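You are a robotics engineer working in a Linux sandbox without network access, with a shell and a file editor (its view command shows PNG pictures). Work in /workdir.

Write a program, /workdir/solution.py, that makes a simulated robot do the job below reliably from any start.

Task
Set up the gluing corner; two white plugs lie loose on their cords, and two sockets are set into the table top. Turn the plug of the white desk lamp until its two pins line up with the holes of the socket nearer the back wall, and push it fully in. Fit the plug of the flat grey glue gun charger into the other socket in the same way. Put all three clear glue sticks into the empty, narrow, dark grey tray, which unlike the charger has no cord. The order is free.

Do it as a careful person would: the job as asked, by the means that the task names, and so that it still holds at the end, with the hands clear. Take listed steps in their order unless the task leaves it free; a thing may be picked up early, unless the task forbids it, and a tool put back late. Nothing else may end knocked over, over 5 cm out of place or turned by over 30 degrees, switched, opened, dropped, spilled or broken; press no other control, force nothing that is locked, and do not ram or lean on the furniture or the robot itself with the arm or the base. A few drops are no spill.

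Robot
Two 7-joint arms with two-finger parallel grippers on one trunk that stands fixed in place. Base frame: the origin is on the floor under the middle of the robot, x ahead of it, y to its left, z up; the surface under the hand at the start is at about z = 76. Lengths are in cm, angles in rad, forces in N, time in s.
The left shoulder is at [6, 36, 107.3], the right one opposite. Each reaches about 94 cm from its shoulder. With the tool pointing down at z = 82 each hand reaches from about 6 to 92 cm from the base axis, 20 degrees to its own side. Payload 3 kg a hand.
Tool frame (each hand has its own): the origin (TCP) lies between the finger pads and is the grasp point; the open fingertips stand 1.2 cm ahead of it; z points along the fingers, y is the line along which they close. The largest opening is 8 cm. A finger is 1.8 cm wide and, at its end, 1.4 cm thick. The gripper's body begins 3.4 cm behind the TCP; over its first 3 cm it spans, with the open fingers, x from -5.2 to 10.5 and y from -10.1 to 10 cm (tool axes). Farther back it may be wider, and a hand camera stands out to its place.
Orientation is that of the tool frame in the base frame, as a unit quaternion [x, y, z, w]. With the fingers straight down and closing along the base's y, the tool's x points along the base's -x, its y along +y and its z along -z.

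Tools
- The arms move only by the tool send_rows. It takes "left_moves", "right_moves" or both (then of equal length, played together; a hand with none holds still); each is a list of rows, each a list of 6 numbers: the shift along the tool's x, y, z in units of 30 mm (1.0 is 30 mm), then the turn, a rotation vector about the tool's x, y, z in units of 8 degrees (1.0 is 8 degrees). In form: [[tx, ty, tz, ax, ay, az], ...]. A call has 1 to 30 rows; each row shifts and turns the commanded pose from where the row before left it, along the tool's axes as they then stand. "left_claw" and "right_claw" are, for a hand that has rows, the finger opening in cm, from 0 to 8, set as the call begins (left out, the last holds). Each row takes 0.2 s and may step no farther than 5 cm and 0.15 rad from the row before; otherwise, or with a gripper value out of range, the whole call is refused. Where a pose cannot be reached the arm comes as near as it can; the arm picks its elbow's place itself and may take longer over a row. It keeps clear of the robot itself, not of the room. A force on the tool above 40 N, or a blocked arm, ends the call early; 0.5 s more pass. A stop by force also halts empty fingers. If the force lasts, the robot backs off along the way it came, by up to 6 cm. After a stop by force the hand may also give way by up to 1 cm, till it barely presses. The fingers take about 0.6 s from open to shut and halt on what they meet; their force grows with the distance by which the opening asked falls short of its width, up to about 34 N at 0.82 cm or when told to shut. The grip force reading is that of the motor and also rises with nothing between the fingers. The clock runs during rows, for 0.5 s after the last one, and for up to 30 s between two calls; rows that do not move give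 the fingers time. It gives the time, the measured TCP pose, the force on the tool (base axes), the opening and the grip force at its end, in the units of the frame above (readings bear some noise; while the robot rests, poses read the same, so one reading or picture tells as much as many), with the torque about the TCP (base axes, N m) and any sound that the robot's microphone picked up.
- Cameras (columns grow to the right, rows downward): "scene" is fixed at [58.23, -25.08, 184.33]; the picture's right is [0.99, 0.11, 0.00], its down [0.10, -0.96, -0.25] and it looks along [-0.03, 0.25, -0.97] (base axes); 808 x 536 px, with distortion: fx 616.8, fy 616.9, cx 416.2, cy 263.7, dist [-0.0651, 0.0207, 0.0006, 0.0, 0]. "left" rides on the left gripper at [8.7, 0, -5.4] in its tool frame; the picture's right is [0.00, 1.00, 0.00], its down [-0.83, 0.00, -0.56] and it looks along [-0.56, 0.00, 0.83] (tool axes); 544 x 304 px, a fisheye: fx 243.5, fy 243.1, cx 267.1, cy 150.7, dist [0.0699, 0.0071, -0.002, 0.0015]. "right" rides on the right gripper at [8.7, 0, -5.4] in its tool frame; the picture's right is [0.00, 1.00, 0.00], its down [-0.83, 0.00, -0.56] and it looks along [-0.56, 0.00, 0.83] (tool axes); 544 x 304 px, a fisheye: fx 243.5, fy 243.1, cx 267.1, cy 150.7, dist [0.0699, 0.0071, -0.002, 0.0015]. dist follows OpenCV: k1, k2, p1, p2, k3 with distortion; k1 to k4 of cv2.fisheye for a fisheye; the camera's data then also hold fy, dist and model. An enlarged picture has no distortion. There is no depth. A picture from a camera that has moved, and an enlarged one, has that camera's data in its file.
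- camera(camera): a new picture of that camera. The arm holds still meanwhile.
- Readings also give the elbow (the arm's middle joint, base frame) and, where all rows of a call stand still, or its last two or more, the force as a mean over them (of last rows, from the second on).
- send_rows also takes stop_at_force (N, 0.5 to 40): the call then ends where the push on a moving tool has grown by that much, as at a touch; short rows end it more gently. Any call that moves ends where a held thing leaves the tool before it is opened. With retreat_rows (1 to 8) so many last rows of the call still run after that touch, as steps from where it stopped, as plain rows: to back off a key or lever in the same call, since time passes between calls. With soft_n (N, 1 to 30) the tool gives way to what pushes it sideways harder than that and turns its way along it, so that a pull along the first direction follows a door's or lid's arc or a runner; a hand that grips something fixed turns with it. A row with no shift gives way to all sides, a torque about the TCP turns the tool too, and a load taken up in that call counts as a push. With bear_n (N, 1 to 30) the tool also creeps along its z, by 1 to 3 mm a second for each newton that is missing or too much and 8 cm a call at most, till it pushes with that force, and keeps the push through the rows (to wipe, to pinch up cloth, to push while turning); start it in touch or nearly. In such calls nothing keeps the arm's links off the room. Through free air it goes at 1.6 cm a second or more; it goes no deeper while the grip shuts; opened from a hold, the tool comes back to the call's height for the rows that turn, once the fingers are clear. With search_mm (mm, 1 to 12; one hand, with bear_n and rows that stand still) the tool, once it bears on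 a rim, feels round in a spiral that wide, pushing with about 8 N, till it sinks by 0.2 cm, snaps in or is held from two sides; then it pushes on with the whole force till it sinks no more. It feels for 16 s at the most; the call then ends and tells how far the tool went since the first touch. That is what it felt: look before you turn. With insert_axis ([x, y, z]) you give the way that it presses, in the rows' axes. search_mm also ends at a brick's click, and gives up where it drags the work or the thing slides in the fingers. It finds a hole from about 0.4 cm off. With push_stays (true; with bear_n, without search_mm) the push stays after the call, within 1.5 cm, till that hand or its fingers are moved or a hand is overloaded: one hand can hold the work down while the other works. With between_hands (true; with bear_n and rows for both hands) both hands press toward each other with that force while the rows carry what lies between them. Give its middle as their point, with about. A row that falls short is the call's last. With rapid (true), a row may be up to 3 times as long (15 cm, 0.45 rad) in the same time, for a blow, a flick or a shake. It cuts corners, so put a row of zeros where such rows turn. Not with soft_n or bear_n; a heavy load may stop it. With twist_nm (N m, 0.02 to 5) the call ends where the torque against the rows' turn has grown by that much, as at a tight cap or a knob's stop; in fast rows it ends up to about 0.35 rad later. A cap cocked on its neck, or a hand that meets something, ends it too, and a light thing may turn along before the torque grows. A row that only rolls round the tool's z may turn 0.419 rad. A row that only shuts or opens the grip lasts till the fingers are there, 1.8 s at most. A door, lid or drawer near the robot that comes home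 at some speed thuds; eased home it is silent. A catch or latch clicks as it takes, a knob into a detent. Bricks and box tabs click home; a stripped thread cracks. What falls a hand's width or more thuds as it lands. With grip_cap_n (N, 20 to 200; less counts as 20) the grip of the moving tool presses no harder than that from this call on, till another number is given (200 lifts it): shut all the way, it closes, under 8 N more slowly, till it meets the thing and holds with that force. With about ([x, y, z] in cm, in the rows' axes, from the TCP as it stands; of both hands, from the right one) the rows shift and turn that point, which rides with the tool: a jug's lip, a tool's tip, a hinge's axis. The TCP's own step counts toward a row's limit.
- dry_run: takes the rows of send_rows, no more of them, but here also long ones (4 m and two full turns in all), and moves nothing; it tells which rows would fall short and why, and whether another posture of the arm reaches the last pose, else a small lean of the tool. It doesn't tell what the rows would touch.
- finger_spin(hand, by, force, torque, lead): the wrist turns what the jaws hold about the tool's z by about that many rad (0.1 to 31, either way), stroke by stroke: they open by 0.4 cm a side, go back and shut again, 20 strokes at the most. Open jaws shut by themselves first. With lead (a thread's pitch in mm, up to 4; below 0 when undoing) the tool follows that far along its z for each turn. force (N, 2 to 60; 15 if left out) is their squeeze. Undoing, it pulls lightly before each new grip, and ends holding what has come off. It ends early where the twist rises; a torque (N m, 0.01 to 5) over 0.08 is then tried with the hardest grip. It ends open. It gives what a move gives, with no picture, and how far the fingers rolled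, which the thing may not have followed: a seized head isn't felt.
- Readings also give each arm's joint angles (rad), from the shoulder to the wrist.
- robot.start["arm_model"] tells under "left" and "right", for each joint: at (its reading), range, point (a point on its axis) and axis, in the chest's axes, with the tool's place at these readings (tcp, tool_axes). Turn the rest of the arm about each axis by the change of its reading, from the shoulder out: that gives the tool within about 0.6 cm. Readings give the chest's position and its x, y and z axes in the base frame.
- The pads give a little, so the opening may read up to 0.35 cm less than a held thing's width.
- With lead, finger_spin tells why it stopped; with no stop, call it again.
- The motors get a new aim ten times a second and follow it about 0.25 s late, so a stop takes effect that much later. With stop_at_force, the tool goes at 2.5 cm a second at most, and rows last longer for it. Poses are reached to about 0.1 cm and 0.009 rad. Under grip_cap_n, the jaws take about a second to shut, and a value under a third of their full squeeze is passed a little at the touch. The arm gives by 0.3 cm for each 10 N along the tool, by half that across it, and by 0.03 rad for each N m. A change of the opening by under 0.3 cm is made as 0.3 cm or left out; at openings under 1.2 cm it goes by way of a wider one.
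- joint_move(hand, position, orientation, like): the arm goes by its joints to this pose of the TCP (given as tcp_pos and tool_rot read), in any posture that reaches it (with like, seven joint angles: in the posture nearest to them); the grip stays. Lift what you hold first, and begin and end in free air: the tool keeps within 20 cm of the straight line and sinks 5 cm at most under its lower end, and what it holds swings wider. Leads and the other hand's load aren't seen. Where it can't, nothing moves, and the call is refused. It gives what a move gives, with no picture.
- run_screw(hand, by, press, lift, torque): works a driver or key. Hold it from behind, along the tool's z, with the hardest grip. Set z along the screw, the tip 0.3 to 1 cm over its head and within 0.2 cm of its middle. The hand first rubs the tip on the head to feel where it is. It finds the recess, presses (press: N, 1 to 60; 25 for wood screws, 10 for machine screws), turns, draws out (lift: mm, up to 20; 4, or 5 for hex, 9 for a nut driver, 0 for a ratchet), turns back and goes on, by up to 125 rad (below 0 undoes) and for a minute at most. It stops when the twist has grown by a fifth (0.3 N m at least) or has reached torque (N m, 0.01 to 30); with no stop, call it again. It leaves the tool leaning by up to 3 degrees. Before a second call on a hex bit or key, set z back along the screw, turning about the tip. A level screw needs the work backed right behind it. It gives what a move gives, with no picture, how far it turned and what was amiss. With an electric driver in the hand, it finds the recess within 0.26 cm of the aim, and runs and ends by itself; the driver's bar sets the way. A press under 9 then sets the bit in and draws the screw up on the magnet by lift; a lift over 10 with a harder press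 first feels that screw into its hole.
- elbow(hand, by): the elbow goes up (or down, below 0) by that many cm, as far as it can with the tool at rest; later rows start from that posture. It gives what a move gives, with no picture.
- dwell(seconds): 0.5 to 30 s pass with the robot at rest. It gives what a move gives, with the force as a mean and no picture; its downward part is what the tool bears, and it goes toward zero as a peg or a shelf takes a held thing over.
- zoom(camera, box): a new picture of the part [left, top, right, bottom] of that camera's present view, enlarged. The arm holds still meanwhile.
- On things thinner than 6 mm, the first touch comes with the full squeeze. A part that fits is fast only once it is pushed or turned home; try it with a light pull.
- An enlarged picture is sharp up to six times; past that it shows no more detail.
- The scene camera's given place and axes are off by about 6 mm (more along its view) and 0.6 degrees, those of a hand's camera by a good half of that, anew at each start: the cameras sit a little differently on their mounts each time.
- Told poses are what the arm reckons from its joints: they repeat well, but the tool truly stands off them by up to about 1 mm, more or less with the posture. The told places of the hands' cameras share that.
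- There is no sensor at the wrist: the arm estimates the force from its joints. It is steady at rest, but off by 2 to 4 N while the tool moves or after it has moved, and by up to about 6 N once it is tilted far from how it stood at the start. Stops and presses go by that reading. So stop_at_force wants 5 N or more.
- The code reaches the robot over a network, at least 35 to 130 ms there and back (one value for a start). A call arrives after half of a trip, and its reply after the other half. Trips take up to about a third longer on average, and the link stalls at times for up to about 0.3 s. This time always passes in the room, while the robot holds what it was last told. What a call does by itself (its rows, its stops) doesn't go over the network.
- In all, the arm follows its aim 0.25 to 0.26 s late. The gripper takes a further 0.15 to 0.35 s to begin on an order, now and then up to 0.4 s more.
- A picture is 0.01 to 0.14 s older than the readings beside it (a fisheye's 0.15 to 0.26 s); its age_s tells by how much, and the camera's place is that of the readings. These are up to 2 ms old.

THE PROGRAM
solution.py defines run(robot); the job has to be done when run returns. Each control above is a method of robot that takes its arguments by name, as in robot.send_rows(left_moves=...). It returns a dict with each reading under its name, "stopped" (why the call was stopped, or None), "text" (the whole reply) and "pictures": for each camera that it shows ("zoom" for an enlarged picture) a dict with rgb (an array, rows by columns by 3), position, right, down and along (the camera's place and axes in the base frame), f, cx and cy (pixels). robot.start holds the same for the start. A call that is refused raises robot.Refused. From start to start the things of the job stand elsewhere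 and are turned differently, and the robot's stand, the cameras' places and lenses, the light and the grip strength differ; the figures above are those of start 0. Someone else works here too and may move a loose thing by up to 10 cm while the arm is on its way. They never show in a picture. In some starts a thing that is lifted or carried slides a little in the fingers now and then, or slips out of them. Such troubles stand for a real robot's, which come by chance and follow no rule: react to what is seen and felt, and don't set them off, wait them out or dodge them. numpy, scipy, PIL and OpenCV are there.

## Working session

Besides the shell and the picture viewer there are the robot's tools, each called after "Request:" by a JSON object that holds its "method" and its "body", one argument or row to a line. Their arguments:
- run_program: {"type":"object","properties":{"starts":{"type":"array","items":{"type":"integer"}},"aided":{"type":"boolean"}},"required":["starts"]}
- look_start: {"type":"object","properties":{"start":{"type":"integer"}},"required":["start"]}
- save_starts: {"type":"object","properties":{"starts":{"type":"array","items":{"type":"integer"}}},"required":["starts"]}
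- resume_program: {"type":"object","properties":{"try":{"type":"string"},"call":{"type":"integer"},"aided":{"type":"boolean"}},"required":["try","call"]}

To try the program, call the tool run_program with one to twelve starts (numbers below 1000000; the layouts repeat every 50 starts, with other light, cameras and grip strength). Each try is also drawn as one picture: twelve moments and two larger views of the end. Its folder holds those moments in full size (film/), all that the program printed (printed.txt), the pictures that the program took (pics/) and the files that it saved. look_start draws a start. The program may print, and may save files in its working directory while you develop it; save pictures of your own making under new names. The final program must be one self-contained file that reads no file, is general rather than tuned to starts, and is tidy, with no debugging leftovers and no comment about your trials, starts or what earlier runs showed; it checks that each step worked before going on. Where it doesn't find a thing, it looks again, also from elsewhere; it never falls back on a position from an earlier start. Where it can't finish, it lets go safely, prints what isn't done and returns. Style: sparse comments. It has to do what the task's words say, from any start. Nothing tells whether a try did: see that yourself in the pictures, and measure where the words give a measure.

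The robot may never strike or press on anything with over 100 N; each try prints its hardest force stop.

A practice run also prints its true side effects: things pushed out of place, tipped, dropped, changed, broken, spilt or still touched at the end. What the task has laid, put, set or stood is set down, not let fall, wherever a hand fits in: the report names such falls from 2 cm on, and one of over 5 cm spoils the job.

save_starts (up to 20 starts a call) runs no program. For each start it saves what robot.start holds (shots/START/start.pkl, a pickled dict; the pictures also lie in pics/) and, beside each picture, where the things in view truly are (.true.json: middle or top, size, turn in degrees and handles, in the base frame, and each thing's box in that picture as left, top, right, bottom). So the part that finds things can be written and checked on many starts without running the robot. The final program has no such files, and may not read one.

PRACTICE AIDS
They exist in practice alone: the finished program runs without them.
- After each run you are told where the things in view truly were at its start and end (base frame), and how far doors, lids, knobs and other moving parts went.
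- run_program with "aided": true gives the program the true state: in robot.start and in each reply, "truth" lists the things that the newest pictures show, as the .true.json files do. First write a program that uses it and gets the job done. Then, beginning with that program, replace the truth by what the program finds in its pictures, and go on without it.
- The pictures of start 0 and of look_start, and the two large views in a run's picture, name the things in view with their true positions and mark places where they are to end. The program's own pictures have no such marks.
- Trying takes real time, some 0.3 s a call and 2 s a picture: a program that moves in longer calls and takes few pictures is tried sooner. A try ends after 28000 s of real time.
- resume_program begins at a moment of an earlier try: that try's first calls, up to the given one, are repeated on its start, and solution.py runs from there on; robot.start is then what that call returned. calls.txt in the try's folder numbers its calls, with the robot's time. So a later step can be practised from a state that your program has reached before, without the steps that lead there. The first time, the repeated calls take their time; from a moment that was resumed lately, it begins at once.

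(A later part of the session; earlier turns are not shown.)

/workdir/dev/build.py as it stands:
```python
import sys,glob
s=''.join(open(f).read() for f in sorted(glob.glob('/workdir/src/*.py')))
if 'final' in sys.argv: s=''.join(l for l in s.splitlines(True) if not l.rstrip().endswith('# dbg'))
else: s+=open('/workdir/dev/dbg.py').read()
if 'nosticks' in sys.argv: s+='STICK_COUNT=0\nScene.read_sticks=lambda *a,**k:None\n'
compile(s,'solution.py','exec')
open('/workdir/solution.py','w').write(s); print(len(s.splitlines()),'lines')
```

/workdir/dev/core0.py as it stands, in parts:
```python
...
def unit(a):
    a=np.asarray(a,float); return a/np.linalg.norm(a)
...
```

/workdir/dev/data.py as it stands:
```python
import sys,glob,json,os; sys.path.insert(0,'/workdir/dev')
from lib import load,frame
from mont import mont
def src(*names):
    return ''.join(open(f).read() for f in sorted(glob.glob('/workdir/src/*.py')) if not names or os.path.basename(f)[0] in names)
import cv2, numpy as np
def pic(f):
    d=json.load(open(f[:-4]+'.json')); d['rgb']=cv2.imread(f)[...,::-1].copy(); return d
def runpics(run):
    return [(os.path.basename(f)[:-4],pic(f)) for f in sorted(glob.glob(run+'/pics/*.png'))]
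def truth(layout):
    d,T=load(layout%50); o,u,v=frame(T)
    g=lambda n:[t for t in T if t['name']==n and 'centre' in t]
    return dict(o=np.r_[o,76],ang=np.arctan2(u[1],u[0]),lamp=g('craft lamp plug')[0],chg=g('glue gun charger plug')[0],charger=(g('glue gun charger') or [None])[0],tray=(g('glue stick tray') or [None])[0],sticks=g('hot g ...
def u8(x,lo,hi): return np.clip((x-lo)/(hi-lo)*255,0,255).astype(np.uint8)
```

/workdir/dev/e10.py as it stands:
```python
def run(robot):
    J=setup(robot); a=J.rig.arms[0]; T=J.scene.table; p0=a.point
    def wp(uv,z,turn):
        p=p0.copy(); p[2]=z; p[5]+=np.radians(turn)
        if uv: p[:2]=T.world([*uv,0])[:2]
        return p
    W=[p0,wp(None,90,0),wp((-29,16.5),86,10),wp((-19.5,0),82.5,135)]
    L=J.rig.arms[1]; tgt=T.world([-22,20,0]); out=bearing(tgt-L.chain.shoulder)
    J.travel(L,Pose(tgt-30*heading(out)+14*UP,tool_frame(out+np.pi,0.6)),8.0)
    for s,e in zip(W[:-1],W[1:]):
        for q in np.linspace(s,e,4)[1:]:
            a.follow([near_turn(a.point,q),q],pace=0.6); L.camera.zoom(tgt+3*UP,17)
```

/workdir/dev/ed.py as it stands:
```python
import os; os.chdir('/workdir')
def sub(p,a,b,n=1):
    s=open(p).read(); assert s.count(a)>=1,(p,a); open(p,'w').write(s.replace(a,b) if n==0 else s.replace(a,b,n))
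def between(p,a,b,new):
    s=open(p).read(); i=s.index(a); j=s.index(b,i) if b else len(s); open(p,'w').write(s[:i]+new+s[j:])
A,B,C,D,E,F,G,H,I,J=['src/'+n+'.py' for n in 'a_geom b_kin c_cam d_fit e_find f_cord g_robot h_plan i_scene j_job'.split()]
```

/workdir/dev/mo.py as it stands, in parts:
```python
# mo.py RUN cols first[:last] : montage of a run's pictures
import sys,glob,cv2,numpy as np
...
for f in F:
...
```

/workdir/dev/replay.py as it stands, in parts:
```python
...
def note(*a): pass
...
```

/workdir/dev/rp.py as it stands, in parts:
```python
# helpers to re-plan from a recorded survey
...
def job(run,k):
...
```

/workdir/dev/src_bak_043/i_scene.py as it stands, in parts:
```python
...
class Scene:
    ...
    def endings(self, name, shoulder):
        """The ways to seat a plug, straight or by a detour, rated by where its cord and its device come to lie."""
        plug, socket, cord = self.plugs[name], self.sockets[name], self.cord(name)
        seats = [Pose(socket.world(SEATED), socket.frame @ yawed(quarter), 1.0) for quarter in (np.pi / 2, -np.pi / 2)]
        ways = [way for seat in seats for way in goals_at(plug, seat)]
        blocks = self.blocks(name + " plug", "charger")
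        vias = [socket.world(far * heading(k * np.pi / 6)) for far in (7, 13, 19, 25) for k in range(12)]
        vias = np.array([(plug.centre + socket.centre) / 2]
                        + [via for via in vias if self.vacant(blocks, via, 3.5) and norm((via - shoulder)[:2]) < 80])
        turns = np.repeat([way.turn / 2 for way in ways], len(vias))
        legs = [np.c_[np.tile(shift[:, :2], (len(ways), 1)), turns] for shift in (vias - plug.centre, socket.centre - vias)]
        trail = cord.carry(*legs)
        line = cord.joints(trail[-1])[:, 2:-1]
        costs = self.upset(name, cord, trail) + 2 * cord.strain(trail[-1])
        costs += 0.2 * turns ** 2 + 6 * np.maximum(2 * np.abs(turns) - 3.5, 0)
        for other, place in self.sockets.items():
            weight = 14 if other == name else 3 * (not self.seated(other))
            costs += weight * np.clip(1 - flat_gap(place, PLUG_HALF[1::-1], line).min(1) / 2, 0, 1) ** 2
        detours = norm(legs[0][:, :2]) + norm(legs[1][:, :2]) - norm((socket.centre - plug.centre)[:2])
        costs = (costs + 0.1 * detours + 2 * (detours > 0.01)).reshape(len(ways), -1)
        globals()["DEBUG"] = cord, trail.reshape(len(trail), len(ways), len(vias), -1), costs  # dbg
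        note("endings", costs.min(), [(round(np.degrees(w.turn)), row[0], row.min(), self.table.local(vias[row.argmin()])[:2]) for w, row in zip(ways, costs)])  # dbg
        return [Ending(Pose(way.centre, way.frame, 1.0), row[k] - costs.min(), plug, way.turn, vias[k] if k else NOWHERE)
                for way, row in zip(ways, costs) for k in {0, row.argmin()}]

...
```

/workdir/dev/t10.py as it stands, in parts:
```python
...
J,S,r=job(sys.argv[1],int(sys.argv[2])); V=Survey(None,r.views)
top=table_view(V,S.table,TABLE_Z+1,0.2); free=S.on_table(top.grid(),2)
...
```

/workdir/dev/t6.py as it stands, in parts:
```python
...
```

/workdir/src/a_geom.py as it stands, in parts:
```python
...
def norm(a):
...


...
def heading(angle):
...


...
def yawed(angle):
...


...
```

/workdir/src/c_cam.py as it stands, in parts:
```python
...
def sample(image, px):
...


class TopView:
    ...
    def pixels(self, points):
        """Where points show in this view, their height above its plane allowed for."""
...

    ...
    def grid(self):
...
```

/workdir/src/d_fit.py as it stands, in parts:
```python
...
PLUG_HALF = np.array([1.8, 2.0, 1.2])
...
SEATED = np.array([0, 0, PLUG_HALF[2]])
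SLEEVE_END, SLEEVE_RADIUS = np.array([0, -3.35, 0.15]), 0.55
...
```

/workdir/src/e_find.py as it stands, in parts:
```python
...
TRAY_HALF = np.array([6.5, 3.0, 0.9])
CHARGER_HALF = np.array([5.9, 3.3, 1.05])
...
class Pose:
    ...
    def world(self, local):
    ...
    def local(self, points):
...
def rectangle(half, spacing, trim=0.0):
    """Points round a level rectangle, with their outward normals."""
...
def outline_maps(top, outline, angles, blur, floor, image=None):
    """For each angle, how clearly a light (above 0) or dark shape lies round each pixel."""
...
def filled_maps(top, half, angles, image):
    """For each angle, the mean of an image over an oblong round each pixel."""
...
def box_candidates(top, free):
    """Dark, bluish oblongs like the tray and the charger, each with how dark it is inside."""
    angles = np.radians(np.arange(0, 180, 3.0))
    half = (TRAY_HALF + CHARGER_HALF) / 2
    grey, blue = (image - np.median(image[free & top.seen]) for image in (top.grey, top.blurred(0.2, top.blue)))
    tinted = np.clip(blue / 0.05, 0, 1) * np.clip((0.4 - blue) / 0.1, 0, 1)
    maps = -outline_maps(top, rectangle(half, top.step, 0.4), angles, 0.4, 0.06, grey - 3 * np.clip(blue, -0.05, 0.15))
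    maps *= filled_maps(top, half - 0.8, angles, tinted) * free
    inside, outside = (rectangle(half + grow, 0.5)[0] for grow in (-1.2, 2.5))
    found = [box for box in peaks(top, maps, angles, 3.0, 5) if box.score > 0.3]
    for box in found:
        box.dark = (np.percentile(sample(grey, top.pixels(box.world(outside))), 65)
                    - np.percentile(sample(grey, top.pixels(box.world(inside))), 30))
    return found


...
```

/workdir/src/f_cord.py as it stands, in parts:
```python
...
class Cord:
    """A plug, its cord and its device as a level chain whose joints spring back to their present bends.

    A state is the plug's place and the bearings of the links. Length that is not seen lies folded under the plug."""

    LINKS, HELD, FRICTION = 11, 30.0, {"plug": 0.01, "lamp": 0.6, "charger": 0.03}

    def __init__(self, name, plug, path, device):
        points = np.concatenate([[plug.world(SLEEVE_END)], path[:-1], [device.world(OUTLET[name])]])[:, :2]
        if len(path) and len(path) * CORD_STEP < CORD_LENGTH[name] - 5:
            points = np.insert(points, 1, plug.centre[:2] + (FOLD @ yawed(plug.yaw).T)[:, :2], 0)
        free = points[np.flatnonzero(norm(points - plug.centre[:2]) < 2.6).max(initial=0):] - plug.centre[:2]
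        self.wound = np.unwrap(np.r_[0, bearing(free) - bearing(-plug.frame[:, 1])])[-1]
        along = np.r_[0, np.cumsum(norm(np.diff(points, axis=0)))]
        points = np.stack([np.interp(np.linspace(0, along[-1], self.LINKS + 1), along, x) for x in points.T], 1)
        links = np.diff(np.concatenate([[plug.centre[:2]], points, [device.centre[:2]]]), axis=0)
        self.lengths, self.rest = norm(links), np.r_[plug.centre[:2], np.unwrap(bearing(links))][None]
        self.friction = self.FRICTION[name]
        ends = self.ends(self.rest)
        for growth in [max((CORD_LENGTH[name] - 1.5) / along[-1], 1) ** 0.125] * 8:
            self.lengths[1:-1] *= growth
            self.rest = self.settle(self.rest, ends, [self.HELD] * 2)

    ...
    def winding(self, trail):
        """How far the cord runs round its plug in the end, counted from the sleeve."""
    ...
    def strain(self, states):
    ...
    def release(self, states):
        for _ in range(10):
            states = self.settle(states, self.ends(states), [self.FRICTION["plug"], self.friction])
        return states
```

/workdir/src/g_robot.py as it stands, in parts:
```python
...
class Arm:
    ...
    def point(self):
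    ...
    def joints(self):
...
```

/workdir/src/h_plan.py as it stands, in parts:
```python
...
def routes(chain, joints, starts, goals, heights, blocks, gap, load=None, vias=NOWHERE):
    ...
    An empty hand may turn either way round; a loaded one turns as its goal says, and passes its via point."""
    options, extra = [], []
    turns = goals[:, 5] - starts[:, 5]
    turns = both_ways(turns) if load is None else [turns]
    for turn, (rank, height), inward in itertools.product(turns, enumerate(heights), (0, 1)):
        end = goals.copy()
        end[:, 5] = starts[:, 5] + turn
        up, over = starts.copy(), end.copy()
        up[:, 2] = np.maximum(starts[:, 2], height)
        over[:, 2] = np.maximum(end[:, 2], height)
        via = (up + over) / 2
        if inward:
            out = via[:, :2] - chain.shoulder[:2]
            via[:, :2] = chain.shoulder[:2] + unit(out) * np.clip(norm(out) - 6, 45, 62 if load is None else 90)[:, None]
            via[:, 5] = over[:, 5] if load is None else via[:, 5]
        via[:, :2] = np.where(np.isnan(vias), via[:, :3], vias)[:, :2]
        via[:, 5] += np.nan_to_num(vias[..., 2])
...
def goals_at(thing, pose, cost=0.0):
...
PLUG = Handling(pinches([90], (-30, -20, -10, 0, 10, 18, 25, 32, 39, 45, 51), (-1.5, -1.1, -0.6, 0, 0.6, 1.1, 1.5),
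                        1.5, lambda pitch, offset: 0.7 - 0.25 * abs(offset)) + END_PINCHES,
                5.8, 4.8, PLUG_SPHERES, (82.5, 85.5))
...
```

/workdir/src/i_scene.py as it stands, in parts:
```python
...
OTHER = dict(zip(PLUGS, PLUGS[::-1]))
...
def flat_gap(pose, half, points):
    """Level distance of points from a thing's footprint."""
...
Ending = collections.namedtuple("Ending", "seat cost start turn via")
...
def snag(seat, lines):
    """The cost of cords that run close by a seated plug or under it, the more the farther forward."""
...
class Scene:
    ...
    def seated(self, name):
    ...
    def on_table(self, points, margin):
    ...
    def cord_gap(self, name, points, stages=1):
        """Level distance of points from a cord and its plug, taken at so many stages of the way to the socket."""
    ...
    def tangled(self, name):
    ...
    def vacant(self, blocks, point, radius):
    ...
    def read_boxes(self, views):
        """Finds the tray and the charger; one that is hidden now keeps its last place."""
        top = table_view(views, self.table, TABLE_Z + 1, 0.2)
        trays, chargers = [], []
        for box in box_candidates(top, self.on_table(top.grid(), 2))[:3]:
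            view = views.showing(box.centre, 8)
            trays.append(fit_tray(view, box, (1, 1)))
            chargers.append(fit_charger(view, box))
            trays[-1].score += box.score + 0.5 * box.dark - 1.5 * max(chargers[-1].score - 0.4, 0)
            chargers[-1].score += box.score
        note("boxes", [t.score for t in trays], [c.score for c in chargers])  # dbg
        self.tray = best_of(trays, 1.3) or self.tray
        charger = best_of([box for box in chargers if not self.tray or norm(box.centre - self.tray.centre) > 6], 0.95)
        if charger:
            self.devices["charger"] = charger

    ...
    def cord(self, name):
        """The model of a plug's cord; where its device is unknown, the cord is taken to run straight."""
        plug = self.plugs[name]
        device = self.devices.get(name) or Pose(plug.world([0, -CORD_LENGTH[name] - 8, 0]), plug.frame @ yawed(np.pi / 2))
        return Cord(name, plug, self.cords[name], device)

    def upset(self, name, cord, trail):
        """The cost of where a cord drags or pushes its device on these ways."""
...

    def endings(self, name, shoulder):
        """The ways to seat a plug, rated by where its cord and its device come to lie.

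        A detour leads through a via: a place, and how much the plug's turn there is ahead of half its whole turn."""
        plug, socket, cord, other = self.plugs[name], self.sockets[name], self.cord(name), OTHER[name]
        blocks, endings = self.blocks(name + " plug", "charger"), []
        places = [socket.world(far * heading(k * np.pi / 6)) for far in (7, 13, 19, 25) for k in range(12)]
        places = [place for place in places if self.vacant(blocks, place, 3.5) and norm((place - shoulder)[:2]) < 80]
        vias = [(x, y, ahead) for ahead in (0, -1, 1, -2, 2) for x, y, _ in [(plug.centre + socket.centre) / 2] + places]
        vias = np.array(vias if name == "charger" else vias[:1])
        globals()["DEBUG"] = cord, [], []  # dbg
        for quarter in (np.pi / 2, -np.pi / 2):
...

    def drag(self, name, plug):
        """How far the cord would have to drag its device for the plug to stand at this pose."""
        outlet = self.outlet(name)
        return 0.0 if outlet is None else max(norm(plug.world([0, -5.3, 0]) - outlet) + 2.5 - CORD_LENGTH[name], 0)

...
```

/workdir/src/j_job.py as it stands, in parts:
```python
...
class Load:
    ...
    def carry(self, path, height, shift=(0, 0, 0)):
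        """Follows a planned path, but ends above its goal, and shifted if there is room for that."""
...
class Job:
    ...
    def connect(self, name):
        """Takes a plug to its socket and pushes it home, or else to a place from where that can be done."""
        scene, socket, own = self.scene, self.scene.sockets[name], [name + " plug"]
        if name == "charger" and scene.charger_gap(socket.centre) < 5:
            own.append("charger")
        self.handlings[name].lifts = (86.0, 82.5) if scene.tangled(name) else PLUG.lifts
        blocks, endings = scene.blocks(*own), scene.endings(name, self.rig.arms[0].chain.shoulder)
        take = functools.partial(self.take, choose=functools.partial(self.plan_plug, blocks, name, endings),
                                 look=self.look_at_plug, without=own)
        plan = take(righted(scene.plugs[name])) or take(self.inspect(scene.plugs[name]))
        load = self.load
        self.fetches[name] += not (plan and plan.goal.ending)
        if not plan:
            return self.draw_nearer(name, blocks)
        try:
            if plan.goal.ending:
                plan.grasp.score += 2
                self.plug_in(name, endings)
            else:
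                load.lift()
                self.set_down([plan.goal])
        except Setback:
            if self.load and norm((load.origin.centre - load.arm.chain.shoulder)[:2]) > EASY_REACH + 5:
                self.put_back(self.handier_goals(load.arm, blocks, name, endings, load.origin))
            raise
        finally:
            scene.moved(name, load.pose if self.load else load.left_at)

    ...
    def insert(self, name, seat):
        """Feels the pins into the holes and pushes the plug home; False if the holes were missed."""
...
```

```bash
cd /workdir && sed -i 's/out+np.pi,0.6/out+np.pi,-0.6/' dev/e10.py && python3 dev/exp.py dev/e10.py 048_start588 0; cd dev; cat >> t10.py <<'E'
angles = np.radians(np.arange(0, 180, 3.0)); half = (TRAY_HALF + CHARGER_HALF) / 2; print(TRAY_HALF,CHARGER_HALF)
grey=top.grey-np.median(top.grey[free&top.seen]); c,rw=np.rint(top.pixels(S.table.world([-14.4,21.2,0]))).astype(int)
for im in (grey - 3 * np.clip(blue, -0.05, 0.15), -blue*5):
    m=-outline_maps(top, rectangle(half, top.step, 0.4), angles, 0.4, 0.06, im); print(m[:,rw-5:rw+6,c-5:c+6].max())
print(free[rw,c],top.seen[rw,c],filled_maps(top, half - 0.8, angles, np.clip(blue / 0.05, 0, 1) * np.clip((0.4 - blue) / 0.1, 0, 1))[:,rw,c].max())
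E
python3 t10.py 047_start543 0 | tail -4
```

```text
[6.5 3.  0.9] [5.9  3.3  1.05]
0.38173413
0.5235257
True True 0.9994091
```

Request:
{"method": "resume_program", "body": {
  "try": "048_start588",
  "call": 27
}}

```text
start 588: the program ran to its end; ended at 60 s after 23 calls; force stops 0; side effects: gun dock plug is still touched; picture: runs/050_start588/film.png
truly, at the start (base frame, cm): glue gun charger plug middle [84.0, -14.4, 78.1], turned 97.0 degrees; socket middle [74.7, -25.7, 75.8], turned -129.0 degrees; craft lamp plug middle [86.9, -6.8, 78.1], turned 37.0 degrees; socket middle [90.0, -37.8, 75.8], turned -129.0 degrees; hot glue stick middle [65.7, 24.1, 76.3], turned -175.0 degrees; glue stick tray top [62.8, 9.6, 76.2], turned 51.0 degrees; hot glue stick middle [52.7, -11.4, 76.3], turned 10.0 degrees; hot glue stick middle [53.5, 28.9, 76.3], turned -158.0 degrees; polishing cloth middle [50.4, -52.5, 88.3], its own corners [[48.5, -34.3, 88.3], [32.6, -53.5, 88.3], [51.9, -69.8, 88.3], [67.8, -50.5, 88.4]], 100% lying open; silver spray paint middle [74.5, -54.9, 95.8], turned -129.0 degrees; glue stick tray middle [62.8, 9.6, 76.9], turned 51.0 degrees; spray bottle middle [65.0, -65.2, 101.5], turned -129.0 degrees; silicone glue mat middle [88.5, 17.8, 76.1], turned -126.0 degrees; craft lamp cord middle [91.9, -17.4, 77.3]; glue gun trigger middle [86.7, 48.7, 83.6], slid to -0.0 (shut 0.0, open 0.8); glue gun charger cord middle [91.8, -10.0, 77.8]
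truly, at the end (base frame, cm): glue gun charger plug middle [75.6, -26.1, 81.0], turned -128.0 degrees; socket middle [74.7, -25.7, 75.8], turned -129.0 degrees; craft lamp plug middle [79.6, -12.5, 78.1], turned 75.0 degrees; socket middle [90.0, -37.8, 75.8], turned -129.0 degrees; hot glue stick middle [65.7, 24.1, 76.3], turned -175.0 degrees; glue stick tray top [62.8, 9.6, 76.2], turned 51.0 degrees; hot glue stick middle [52.7, -11.4, 76.3], turned 10.0 degrees; hot glue stick middle [53.5, 28.9, 76.3], turned -158.0 degrees; glue gun charger cord middle [74.1, -16.3, 78.3]; glue stick tray middle [62.8, 9.6, 76.9], turned 51.0 degrees; craft lamp cord middle [89.5, -18.9, 77.2]; glue gun charger middle [82.4, -4.8, 77.0], turned -146.0 degrees; lamp key middle [99.5, -13.4, 78.0], slid to -0.0 (shut 0.0, open 0.2); craft lamp middle [103.2, -16.4, 95.9], turned -129.0 degrees; silver spray paint middle [74.5, -54.9, 95.8], turned -129.0 degrees; silicone glue mat middle [88.1, 17.3, 76.1], turned -128.0 degrees
truly, parts that move: glue gun trigger slides from 0 (shut) to 8 (open) mm: -0 at the start, -0 to -0 on the way, -0 at the end; lamp key slides from 0 (shut) to 2 (open) mm: -0 at the start, -0 to -0 on the way, -0 at the end
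```

```bash
cd /workdir && python3 dev/mo.py 050 5 -9: 0.9
```

```text
(no output)
```

View /workdir/dev/a.png

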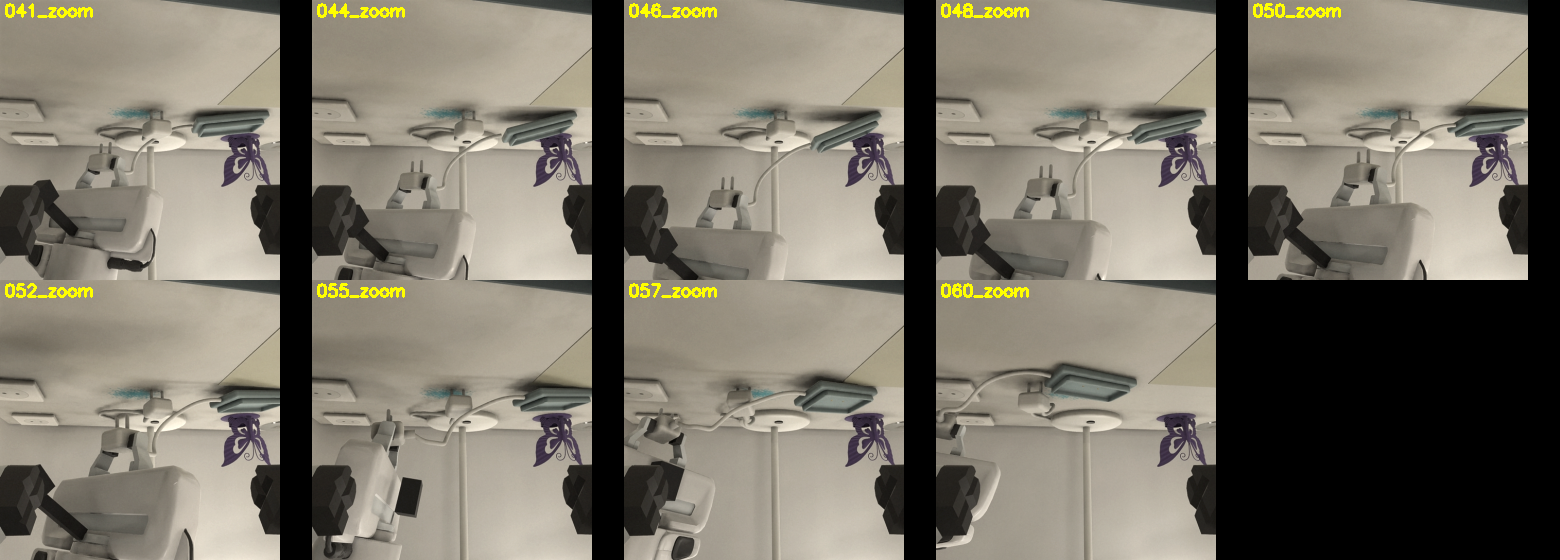

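```bash
cd /workdir && grep -n "NOWHERE\|via" src/*.py | cut -c1-190
```

```text
src/h_plan.py:6:NOWHERE = np.full(3, np.nan)
src/h_plan.py:72:def routes(chain, joints, starts, goals, heights, blocks, gap, load=None, vias=NOWHERE):
src/h_plan.py:75:    An empty hand may turn either way round; a loaded one turns as its goal says, and passes its via point."""
src/h_plan.py:85:        via = (up + over) / 2
src/h_plan.py:87:            out = via[:, :2] - chain.shoulder[:2]
src/h_plan.py:88:            via[:, :2] = chain.shoulder[:2] + unit(out) * np.clip(norm(out) - 6, 45, 62 if load is None else 90)[:, None]
src/h_plan.py:89:            via[:, 5] = over[:, 5] if load is None else via[:, 5]
src/h_plan.py:90:        via[:, :2] = np.where(np.isnan(vias), via[:, :3], vias)[:, :2]
src/h_plan.py:91:        via[:, 5] += np.nan_to_num(vias[..., 2])
src/h_plan.py:92:        options.append(np.stack([starts, up, via, over, end], 1))
src/h_plan.py:112:    def __init__(self, pose, cost, turn, ending=None, facing=(0, 0, 0), via=NOWHERE):
src/h_plan.py:115:        self.via = ending.via if ending else via
src/h_plan.py:261:                                          blocks, handling.release, load, gathered(goals, "via")[0][k])[0]
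src/h_plan.py:277:                            ends[k], handling.lifts, blocks, handling.release, load, gathered(goals, "via")[0][k])
src/i_scene.py:32:Ending = collections.namedtuple("Ending", "seat cost start turn via")
src/i_scene.py:295:        A detour leads through a via: a place, and how much the plug's turn there is ahead of half its whole turn."""
src/i_scene.py:300:        vias = [(x, y, ahead) for ahead in (0, -1, 1, -2, 2) for x, y, _ in [(plug.centre + socket.centre) / 2] + places]
src/i_scene.py:301:        vias = np.array(vias if name == "charger" else vias[:1])
src/i_scene.py:305:                legs = vias - [*plug.centre[:2], -way.turn / 2], [*socket.centre[:2], way.turn / 2] - vias
src/i_scene.py:321:                costs += 0.05 * swing ** 2 + 6 * np.maximum(swing - 3.5, 0) + np.abs(vias[:, 2])
src/i_scene.py:324:                note("ending", round(np.degrees(way.turn)), costs[0], costs.min(), self.table.local(vias[costs.argmin()])[:2], vias[costs.argmin(), 2]) if costs.min() < 40
src/i_scene.py:325:                endings += [Ending(Pose(way.centre, way.frame, 1.0), costs[k], plug, way.turn, vias[k] if k else NOWHERE)
src/j_job.py:416:            via = pivot + length * unit(way + unit(bit.centre - pivot))
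src/j_job.py:418:                         share * turn, via=via) for share in (0, 0.5, 1)]
src/j_job.py:460:            endings = [Ending(seat, 0.0, seat, 0.0, NOWHERE)]
src/j_job.py:461:            note("pivot" if goal.facing.any() else "seat", "tilt", np.degrees(goal.tilt), "via", self.scene.table.local(goal.via))  # dbg
```

```bash
cd /workdir && python3 - <<'E'
import sys; sys.path.insert(0,'dev')
from ed import *
sub(H,'''NOWHERE = np.full(3, np.nan)''','''DIRECT = np.array([np.nan, np.nan, 0, 0])''')
for p in (H,I,J): sub(p,'NOWHERE','DIRECT',0)
sub(H,'''a loaded one turns as its goal says, and passes its via point."""''','''a loaded one turns as its goal says. A via holds a place to pass,
    how far the turn there is ahead of half the whole turn, and an extra height at the start."""''')
sub(H,'''np.maximum(starts[:, 2], height)''','''np.maximum(starts[:, 2], height + vias[..., 3])''')
sub(H,'''np.where(np.isnan(vias), via[:, :3], vias)[:, :2]''','''np.where(np.isnan(vias[..., :2]), via[:, :2], vias[..., :2])''')
sub(H,'''np.nan_to_num(vias[..., 2])''','''vias[..., 2]''')
sub(J,'''via = pivot + length * unit(way + unit(bit.centre - pivot))''','''via = np.r_[(pivot + length * unit(way + unit(bit.centre - pivot)))[:2], 0, 0]''')
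sub(J,'''self.scene.table.local(goal.via))''','''self.scene.table.local(goal.via[:3])[:2], goal.via[2:])''')
sub(J,'''        self.handlings[name].lifts = (86.0, 82.5) if scene.tangled(name) else PLUG.lifts
''','')
sub(I,'''come to lie.

        A detour leads through a via: a place, and how much the plug's turn there is ahead of half its whole turn."""''','''come to lie."""''')
E
sed -i 's/NOWHERE/DIRECT/g' dev/*.py; cd dev; cat > t11.py <<'E'
from rp import *
J,S,r=job('048_start588',0); T=S.table; p=S.plugs['charger']
for f in (0.03,0.06,0.1,0.2,0.4):
    C=S.cord('charger'); C.friction=f; v=T.world([-29,16.5,0])
    legs=[np.array([[*(v-p.centre)[:2],np.radians(10)]]),np.array([[*(S.sockets['charger'].centre-v)[:2],np.radians(125)]])]
    j=C.joints(C.carry(*legs)); print(f,T.local(j[20,0,-1])[:2],T.local(j[-1,0,-1])[:2],T.local(j[-1,0,-2])[:2])
print(T.local(np.array([82.4,-4.8,77])))
E
python3 t11.py; grep "ending\|seat tilt" ../runs/048_start588/log.txt | head -4
```

```text
0.03 [-22.43  39.44] [-30.98  19.39] [-32.06  13.59]
0.06 [-22.05  39.04] [-27.42  21.1 ] [-28.98  15.41]
0.1 [-21.66  38.13] [-25.72  21.9 ] [-27.2   16.19]
0.2 [-21.27  36.67] [-24.18  22.65] [-25.34  16.86]
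0.4 [-21.18  36.32] [-23.38  23.19] [-24.19  17.35]
[-26.56  21.12   0.1 ]
[19 10s] ending -46 20.86 18.27 [-19.50 13.00] 0.00
[19 10s] ending 134 23.95 14.22 [-29.00 16.45] 0.00
[27 41s] seat tilt 0.00 via [-29.00 16.45 -76.90]
[57 79s] ending -36 17.37 17.37 [-12.01 2.85] 0.00
```

```bash
cd /workdir && python3 - <<'E'
import sys; sys.path.insert(0,'dev')
from ed import *
between(I,'''    def endings(self, name, shoulder):''','''    def drag(self''','''    def clutter(self, name, cord, trail, seat):
        """The cost of where a cord comes to lie on these ways to a seat."""
        joints, other = cord.joints(trail[-1]), OTHER[name]
        line = np.concatenate(np.linspace(joints[:, 2:-2], joints[:, 3:-1], 3, endpoint=False), 1)
        costs = 1.5 * cord.strain(trail[-1]) + snag(seat, line) + 8 * np.maximum(np.abs(cord.winding(trail)) - 2.8, 0)
        for jammed, device in self.jams:
            if norm(jammed.world(SLEEVE_END) - seat.world(SLEEVE_END)) < 3:
                costs += 25 * np.clip(1.2 - norm((joints[:, -1] - device)[:, :2]) / 15, 0.2, 1)
        if self.seated(other):
            return costs + 15 * (self.tangled(name) and seat.local(self.sockets[other].centre)[1] > 0)
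        costs += 3 * np.clip(1 - flat_gap(self.sockets[other], PLUG_HALF, line).min(1) / 2, 0, 1) ** 2
        return costs + 15 * np.clip(1 - self.cord_gap(other, line, 20).min(1) / 4, 0, 1)

    def hops(self, name, cord, trail):
        """The extra height that takes the charger's cord over the lamp's plug, where it has to pass that."""
        if name == "lamp" or "lamp" not in self.plugs:
            return np.zeros(trail.shape[1])
        gaps = norm((cord.joints(trail) - self.plugs["lamp"].centre)[..., :2]).min(2)
        return 7.5 * self.tangled(name) * (gaps.min(0) < np.minimum(gaps[0] - 1, 2))

    def endings(self, name, shoulder):
        """The ways to seat a plug, straight or by a detour, rated by where its cord and its device come to lie."""
        plug, socket, cord = self.plugs[name], self.sockets[name], self.cord(name)
        blocks, endings = self.blocks(name + " plug", "charger"), []
        places = [socket.world(far * heading(k * np.pi / 6)) for far in (7, 13, 19, 25) for k in range(12)]
        places = [place for place in places if self.vacant(blocks, place, 3.5) and norm((place - shoulder)[:2]) < 81]
        places.insert(0, (plug.centre + socket.centre) / 2)
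        vias = [(x, y, ahead) for ahead in (0, -1, 1, -2, 2) for x, y, _ in places]
        vias = np.array(vias if name == "charger" else vias[:1])
        globals()["DEBUG"] = cord, [], []  # dbg
        for quarter in (np.pi / 2, -np.pi / 2):
            for way in goals_at(plug, Pose(socket.world(SEATED), socket.frame @ yawed(quarter))):
                legs = vias - [*plug.centre[:2], -way.turn / 2], [*socket.centre[:2], way.turn / 2] - vias
                trail = cord.carry(*legs)
                swing = np.ptp(np.broadcast_arrays(0, legs[0][:, 2], way.turn), axis=0)
                detour = sum(norm(leg[:, :2]) for leg in legs) - norm(sum(legs)[:, :2])
                costs = self.upset(name, cord, trail) + self.clutter(name, cord, trail, way) + np.abs(vias[:, 2])
                costs += 0.05 * swing ** 2 + 6 * np.maximum(swing - 3.5, 0) + 0.1 * detour + 2 * (detour > 0.01)
                courses = np.c_[np.r_[[DIRECT[:3]], vias[1:]], self.hops(name, cord, trail)]
                DEBUG[1].append(trail), DEBUG[2].append(costs)  # dbg
                note("ending", round(np.degrees(way.turn)), costs[0], costs.min(), self.table.local(vias[costs.argmin()])[:2], courses[costs.argmin(), 2:]) if costs.min() < 40 else 0  # dbg
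                endings += [Ending(Pose(way.centre, way.frame, 1.0), costs[k], plug, way.turn, courses[k])
                            for k in {0, costs[:len(places)].argmin(), costs.argmin()}]
        least = min(ending.cost for ending in endings)
        return [ending._replace(cost=ending.cost - least) for ending in endings if ending.cost < least + 35]

''')
sub(I,'''        return Cord(name, plug, self.cords[name], device)''','''        return Cord(name, plug, self.cords[name], device, FRICTION[name] + 0.05 * self.tangled(name))''')
sub(F,'''    LINKS, HELD, FRICTION = 11, 30.0, {"plug": 0.01, "lamp": 0.6, "charger": 0.03}

    def __init__(self, name, plug, path, device):''','''    LINKS, HELD = 11, 30.0

    def __init__(self, name, plug, path, device, friction):''')
sub(F,'''self.friction = self.FRICTION[name]''','''self.friction = friction''')
sub(F,'''self.FRICTION["plug"]''','''FRICTION["plug"]''')
sub(F,'''FOLD = ''','''FRICTION = {"plug": 0.01, "lamp": 0.6, "charger": 0.03}
FOLD = ''')
E
cd dev; python3 t6.py 047_start588:0:c 046_start538:0:c 045_start438:0:c 046_start518:0:c; cat >> t10.py <<'E'
for h in (half,CHARGER_HALF,CHARGER_HALF+0.2,TRAY_HALF):
  for bl in (0.4,0.6):
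    m=-outline_maps(top, rectangle(h, top.step, 0.4), angles, bl, 0.06, grey - 3 * np.clip(blue, -0.05, 0.15)); print(h,bl,m[:,rw-5:rw+6,c-5:c+6].max(),m[:,rw-15:rw+16,c-15:c+16].max())
print(sample(grey,top.pixels(S.table.world([[u,21,0] for u in np.arange(-24,-6,1.)]))))
E
python3 t10.py 047_start543 0 | tail -9; sed -n '/^class TopView/,/^def /p' ../src/*.py
```

```text
[6.2  3.15 0.98] 0.4 0.38173413 0.4727936
[6.2  3.15 0.98] 0.6 0.41225392 0.5186106
[5.9  3.3  1.05] 0.4 0.52541184 0.52541184
[5.9  3.3  1.05] 0.6 0.5074085 0.52937394
[6.1  3.5  1.25] 0.4 0.60323274 0.60323274
[6.1  3.5  1.25] 0.6 0.60508585 0.60508585
[6.5 3.  0.9] 0.4 0.32910794 0.44154748
[6.5 3.  0.9] 0.6 0.36120158 0.48620147
[ 0.15  0.16  0.14 -0.02 -0.18 -0.18 -0.63 -0.46 -0.14 -0.05 -0.02 -0.03 -0.25 -0.25 -0.79  0.17  0.25  0.26]
class TopView:
    """Pictures redrawn as seen from straight above, on the level plane through origin."""

    def __init__(self, views, origin, angle, x_range, y_range, step):
        self.origin, self.step, self.angle = np.asarray(origin, float), step, angle
        self.axes = yawed(angle).T[:2]
        self.corner = np.array([x_range[0], y_range[0]])
        self.eye = views[0].position
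        xs, ys = np.arange(*x_range, step), np.arange(*y_range, step)
        points = self.origin + xs[None, :, None] * self.axes[0] + ys[:, None, None] * self.axes[1]
        total = np.zeros(points.shape, np.float32)
        weight = np.zeros(points.shape[:2], np.float32)
        for view in views:
            px = view.project(points).astype(np.float32)
            inset = np.minimum(px, view.size - 1 - px).min(-1)
            if inset.max() <= 1:
                continue
            pixel = view.pixel(points[inset > 1].mean(0))
            rgb = view.rgb.astype(np.float32)
            if step > 1.3 * pixel:
                rgb = cv2.GaussianBlur(rgb, (0, 0), 0.45 * step / pixel)
            part = cv2.remap(rgb, px[..., 0], px[..., 1], cv2.INTER_LINEAR)
            share = (np.clip((inset - 1) / 25, 0, 1) / pixel ** 4).astype(np.float32)
            total += part * share[..., None]
            weight += share
        self.seen = weight > 0
        self.rgb = total / np.maximum(weight, 1e-9)[..., None]
        self.rgb[~self.seen] = np.median(self.rgb[self.seen], axis=0) if self.seen.any() else 1
        self.grey = np.log(self.rgb.mean(2) + 6)
        self.blue = np.log((self.rgb[..., 1:].mean(2) + 6) / (self.rgb[..., 0] + 6))

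    def world(self, px):
        return self.origin + (np.asarray(px, float) * self.step + self.corner) @ self.axes

    def pixels(self, points):
        """Where points show in this view, their height above its plane allowed for."""
        ray = np.asarray(points, float) - self.eye
        on_plane = self.eye + ray * ((self.origin[2] - self.eye[2]) / ray[..., 2])[..., None]
        return ((on_plane - self.origin) @ self.axes.T - self.corner) / self.step

    def blurred(self, cm, image=None):
        return cv2.GaussianBlur(self.grey if image is None else image, (0, 0), cm / self.step)

    def grid(self):
        rows, columns = np.indices(self.grey.shape)
        return self.world(np.stack([columns, rows], -1))



# ---------------------------------------------------------------- outline fitting

class EdgeMap:
    """The sharp edges that a picture shows round one place, sorted by direction."""

    BINS = 16

    def __init__(self, view, centre, radius, unseen=0.0):
        self.eye = view.position
        along = unit(centre - self.eye)
        right = unit(np.cross(view.axes[1], along))
        self.axes = np.array([right, np.cross(along, right), along])
        pixel = view.pixel(centre)
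        self.step = max(0.7 * pixel, radius / 150)
        self.half = int(radius / self.step)
        self.focal = norm(centre - self.eye) / self.step
        line = np.arange(-self.half, self.half + 1) * self.step
        px = view.project(centre + line[None, :, None] * right + line[:, None, None] * self.axes[1])
        self.seen = ((px > 3) & (px < view.size - 4)).all(-1)
        self.grey = sample(view.log_grey(0.4 * self.step / pixel), px)
        self.width = max(1.0, 1.1 * pixel / self.step)
        fine, wide = (np.abs([cv2.filter2D(self.grey, -1, self.kernel(k, s * self.width))
                              for k in range(self.BINS)]) for s in (1, 2.2))
        response = np.maximum(fine - 0.8 * wide, 0)
        reach = np.ones((2 * int(2 * self.width) + 1,) * 2)
        noise = np.median(np.abs(fine - wide)[:, self.seen])
        level = cv2.dilate(response.max(0), reach) + 3 * noise + 0.0005
        self.sharp = np.where(self.seen, (response / level) ** 2, np.float32(unseen))
        self.spreads = {}

    def kernel(self, k, width):
        angle = np.pi * k / self.BINS
        y, x = np.mgrid[-12:13, -12:13]
        across, along = x * np.cos(angle) + y * np.sin(angle), y * np.cos(angle) - x * np.sin(angle)
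        kernel = across * np.exp(-0.5 * (across / width) ** 2 - 0.5 * (along / 3.5) ** 2)
        return (kernel / (kernel * across).sum()).astype(np.float32)

    def discount(self, points):
        """Lets the edges through these points, which belong to something else, count for little."""
        mask = np.zeros(self.seen.shape, np.uint8)
        for column, row in np.clip(self.project(points), -99, 9999):
            cv2.circle(mask, (int(column), int(row)), int(0.35 / self.step), 1, -1)
        self.sharp = np.where(mask, np.minimum(self.sharp, 0.2), self.sharp)

    def spread(self, slack):
        if slack not in self.spreads:
            maps = self.sharp
            n = int(slack / self.step)
            if n:
                bowl = -0.7 * (np.arange(-n, n + 1) / (n + 0.5)) ** 2
                maps = ndimage.grey_dilation(maps, structure=bowl[None, None])
                maps = ndimage.grey_dilation(maps, structure=bowl[None, :, None])
            self.spreads[slack] = maps
        return self.spreads[slack]

    def project(self, points):
        local = (points - self.eye) @ self.axes.T
        return local[..., :2] / local[..., 2:] * self.focal + self.half

    def support(self, points, tangents, slack):
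        """How well an edge runs through each point along its tangent, from 0 to 1."""
        px = self.project(points)
        way = self.project(points + 0.05 * tangents) - px
        k = np.rint(np.arctan2(way[..., 0], -way[..., 1]) / np.pi * self.BINS).astype(int) % self.BINS
        maps = self.spread(slack)
        px = np.clip(px, 0, 2 * self.half)
        px[..., 1] += k * maps.shape[1]
        return sample(maps.reshape(-1, maps.shape[2]), px)


def climb(score, starts, spread, rounds=6, tries=40, shrink=0.7):
```

View /workdir/dev/a.png

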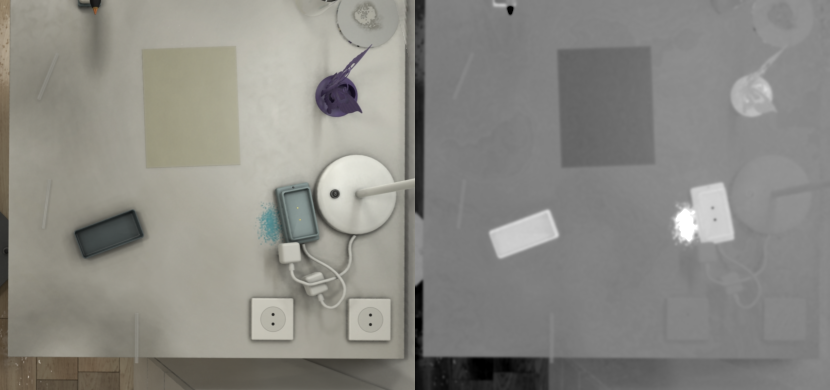

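```bash
cd /workdir && python3 - <<'E'
import sys; sys.path.insert(0,'dev')
from ed import *
sub(E,'''    maps = -outline_maps(top, rectangle(half, top.step, 0.4), angles, 0.4, 0.06, grey - 3 * np.clip(blue, -0.05, 0.15))
''','''    dull = 3 * np.clip(blue, -0.05, 0.15) - grey
    maps = np.maximum(*(outline_maps(top, rectangle(size, top.step, 0.4), angles, 0.4, 0.06, dull)
                        for size in (half, CHARGER_HALF + 0.2)))
''')
sub(I,'''self.on_table(top.grid(), 2))[:3]:''','''self.on_table(top.grid(), 2))[:4]:''')
E
cd dev; python3 t10.py 047_start543 0 | head -5; python3 - <<'E'
from rp import *
for run in ('047_start588','046_start538','045_start438','046_start518'):
    J,S,r=job(run,0)
    for e in sorted(S.endings('charger',J.rig.arms[0].chain.shoulder),key=lambda e:e.cost)[:2]: print(run,round(e.cost,1),round(np.degrees(e.turn)),S.table.local(e.via[:3])[:2],e.via[2:])
E
cd ..; python3 dev/build.py nosticks
```

```text
[-52.2  17.    0.1] 0.8294822 0.81631905 0.4367585
[-15.   21.2   0.1] 0.6028746 0.48215145 0.96138954
[-55.   15.8   0.1] 0.45224017 0.7095004 0.39011285
[-16.2  18.4   0.1] 0.41215587 0.49316067 0.18758066
[-49.4  18.2   0.1] 0.4062332 0.8491355 0.4200454
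047_start588 0.0 134 [-32.    21.65] [0.  7.5]
047_start588 4.9 -46 [-19.42   7.33] [-2.  0.]
046_start538 0.0 135 [-32.    21.65] [0.  7.5]
046_start538 6.5 -45 [-19.39   7.26] [-2.  0.]
045_start438 0.0 135 [-32.    21.65] [0.  7.5]
045_start438 8.3 -45 [-19.36   7.27] [-2.  0.]
046_start518 0.0 -106 [-14.8    3.77] [1. 0.]
046_start518 2.7 -106 [nan nan] [0. 0.]
2683 lines
```

Request:
{"method": "run_program", "body": {
  "starts": [588,505],
  "aided": true
}}

```text
start 588: the program ran to its end; ended at 590 s after 263 calls; force stops 0; side effects: none; picture: runs/051_start588/film.png
truly, at the start (base frame, cm): glue gun charger plug middle [84.0, -14.4, 78.1], turned 97.0 degrees; socket middle [74.7, -25.7, 75.8], turned -129.0 degrees; craft lamp plug middle [86.9, -6.8, 78.1], turned 37.0 degrees; socket middle [90.0, -37.8, 75.8], turned -129.0 degrees; hot glue stick middle [65.7, 24.1, 76.3], turned -175.0 degrees; glue stick tray top [62.8, 9.6, 76.2], turned 51.0 degrees; hot glue stick middle [52.7, -11.4, 76.3], turned 10.0 degrees; hot glue stick middle [53.5, 28.9, 76.3], turned -158.0 degrees; polishing cloth middle [50.4, -52.5, 88.3], its own corners [[48.5, -34.3, 88.3], [32.6, -53.5, 88.3], [51.9, -69.8, 88.3], [67.8, -50.5, 88.4]], 100% lying open; silver spray paint middle [74.5, -54.9, 95.8], turned -129.0 degrees; glue stick tray middle [62.8, 9.6, 76.9], turned 51.0 degrees; spray bottle middle [65.0, -65.2, 101.5], turned -129.0 degrees; silicone glue mat middle [88.5, 17.8, 76.1], turned -126.0 degrees; craft lamp cord middle [91.9, -17.4, 77.3]; glue gun trigger middle [86.7, 48.7, 83.6], slid to -0.0 (shut 0.0, open 0.8); glue gun charger cord middle [91.8, -10.0, 77.8]
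truly, at the end (base frame, cm): glue gun charger plug middle [74.7, -25.7, 77.2], turned 52.0 degrees; socket middle [74.7, -25.7, 75.8], turned -129.0 degrees; craft lamp plug middle [90.0, -37.8, 77.2], turned 52.0 degrees; socket middle [90.0, -37.8, 75.8], turned -129.0 degrees; hot glue stick middle [65.7, 24.1, 76.3], turned -175.0 degrees; glue stick tray top [62.8, 9.6, 76.2], turned 51.0 degrees; hot glue stick middle [52.7, -11.4, 76.3], turned 10.0 degrees; hot glue stick middle [53.5, 28.9, 76.3], turned -158.0 degrees; polishing cloth middle [50.4, -52.5, 88.3], its own corners [[48.5, -34.3, 88.3], [32.6, -53.5, 88.3], [51.9, -69.8, 88.3], [67.8, -50.5, 88.4]], 100% lying open; spray bottle middle [65.0, -65.2, 101.5], turned -129.0 degrees; acrylic ice crystal middle [53.5, -79.8, 104.5], turned -164.0 degrees; thread spool middle [53.7, -79.8, 98.6], turned 31.0 degrees; silver spray paint middle [74.5, -54.9, 95.8], turned -129.0 degrees; second left findings cabinet drawer middle [55.9, -81.6, 105.5], slid to 0.0 (shut 0.0, open 12.5); top craft chest drawer middle [40.2, -68.5, 74.9], slid to 0.0 (shut 0.0, open 34.3); thread spool middle [53.7, -79.8, 91.3], turned -129.0 degrees
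truly, parts that move: glue gun trigger slides from 0 (shut) to 8 (open) mm: -0 at the start, -0 to -0 on the way, -0 at the end; lamp key slides from 0 (shut) to 2 (open) mm: -0 at the start, -0 to -0 on the way, -0 at the end; top craft chest drawer slides from 0 (shut) to 343 (open) mm: 0 at the start, 0 to 0 on the way, 0 at the end; second left findings cabinet drawer slides from 0 (shut) to 125 (open) mm: 0 at the start, 0 to 0 on the way, 0 at the end
Setback (charger): the thing slipped or was held back
Setback (charger): the fingers hold the plug too near its edge

start 505: the program ran to its end; ended at 747 s after 400 calls; force stops 0; side effects: none; picture: runs/051_start505/film.png
truly, at the start (base frame, cm): glue gun charger plug middle [67.6, 2.5, 78.1], turned 169.0 degrees; socket middle [74.8, -16.9, 75.8], turned -87.0 degrees; craft lamp plug middle [85.9, -12.4, 78.0], turned -101.0 degrees; socket middle [94.2, -15.9, 75.8], turned -87.0 degrees; hot glue stick middle [42.0, 3.2, 76.3], turned 132.0 degrees; glue stick tray top [29.6, 19.0, 76.2], turned 108.0 degrees; hot glue stick middle [27.6, -10.4, 76.3], turned -132.0 degrees; hot glue stick middle [41.2, 20.8, 76.3], turned -51.0 degrees; lamp arm middle [83.0, 30.3, 117.2], turned to -60.0 degrees (shut -60.0, open 60.0); silicone glue mat middle [56.1, 24.7, 76.1], turned -84.0 degrees; plain butterfly candle holder middle [85.3, 28.7, 81.4], turned -95.0 degrees; glue gun charger cord middle [73.3, 3.8, 77.1]; short candle glass middle [79.2, 47.9, 79.2], turned -87.0 degrees; lamp key middle [85.1, 8.7, 78.0], slid to -0.0 (shut 0.0, open 0.2); polishing cloth middle [74.4, -53.2, 88.3], its own corners [[60.9, -40.8, 88.3], [61.9, -65.7, 88.3], [87.1, -65.0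, 88.3], [86.1, -40.1, 88.4]], 100% lying open; glue gun trigger middle [34.2, 46.6, 83.6], slid to -0.0 (shut 0.0, open 0.8)
truly, at the end (base frame, cm): glue gun charger plug middle [74.8, -16.9, 77.2], turned -87.0 degrees; socket middle [74.8, -16.9, 75.8], turned -87.0 degrees; craft lamp plug middle [94.3, -15.9, 77.9], turned -87.0 degrees; socket middle [94.2, -15.9, 75.8], turned -87.0 degrees; hot glue stick middle [42.0, 3.2, 76.3], turned 132.0 degrees; glue stick tray top [29.6, 19.0, 76.2], turned 108.0 degrees; hot glue stick middle [27.6, -10.4, 76.3], turned -132.0 degrees; hot glue stick middle [41.2, 20.8, 76.3], turned -51.0 degrees; glue gun trigger middle [34.2, 46.6, 83.6], slid to -0.0 (shut 0.0, open 0.8); cordless glue gun middle [34.3, 44.8, 82.4], turned -87.0 degrees; jewelled butterfly candle holder middle [55.5, 59.4, 77.8], turned 157.0 degrees; three-stone rhinestone strip middle [47.8, 64.0, 76.1], turned -141.0 degrees; four-stone rhinestone strip middle [50.9, 64.9, 76.1], turned 109.0 degrees; four-stone rhinestone strip middle [51.4, 65.2, 76.1], turned 107.0 degrees; four-stone rhinestone strip middle [51.9, 65.4, 76.1], turned 106.0 degrees; four-stone rhinestone strip middle [50.2, 66.9, 76.1], turned 109.0 degrees
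truly, parts that move: lamp arm turns from -60 (shut) to 60 (open) degrees: -60 at the start, -60 to -59.9 on the way, -59.9 at the end; lamp key slides from 0 (shut) to 2 (open) mm: -0 at the start, -0 to -0 on the way, -0 at the end; glue gun trigger slides from 0 (shut) to 8 (open) mm: -0 at the start, -0 to -0 on the way, -0 at the end; spray paint button slides from 0 (shut) to 2 (open) mm: -0 at the start, -0 to -0 on the way, -0 at the end
Setback (lamp): the cord cannot be reached
Setback (lamp): the plug stands on its cord
Setback (lamp): the plug stands on its cord
```

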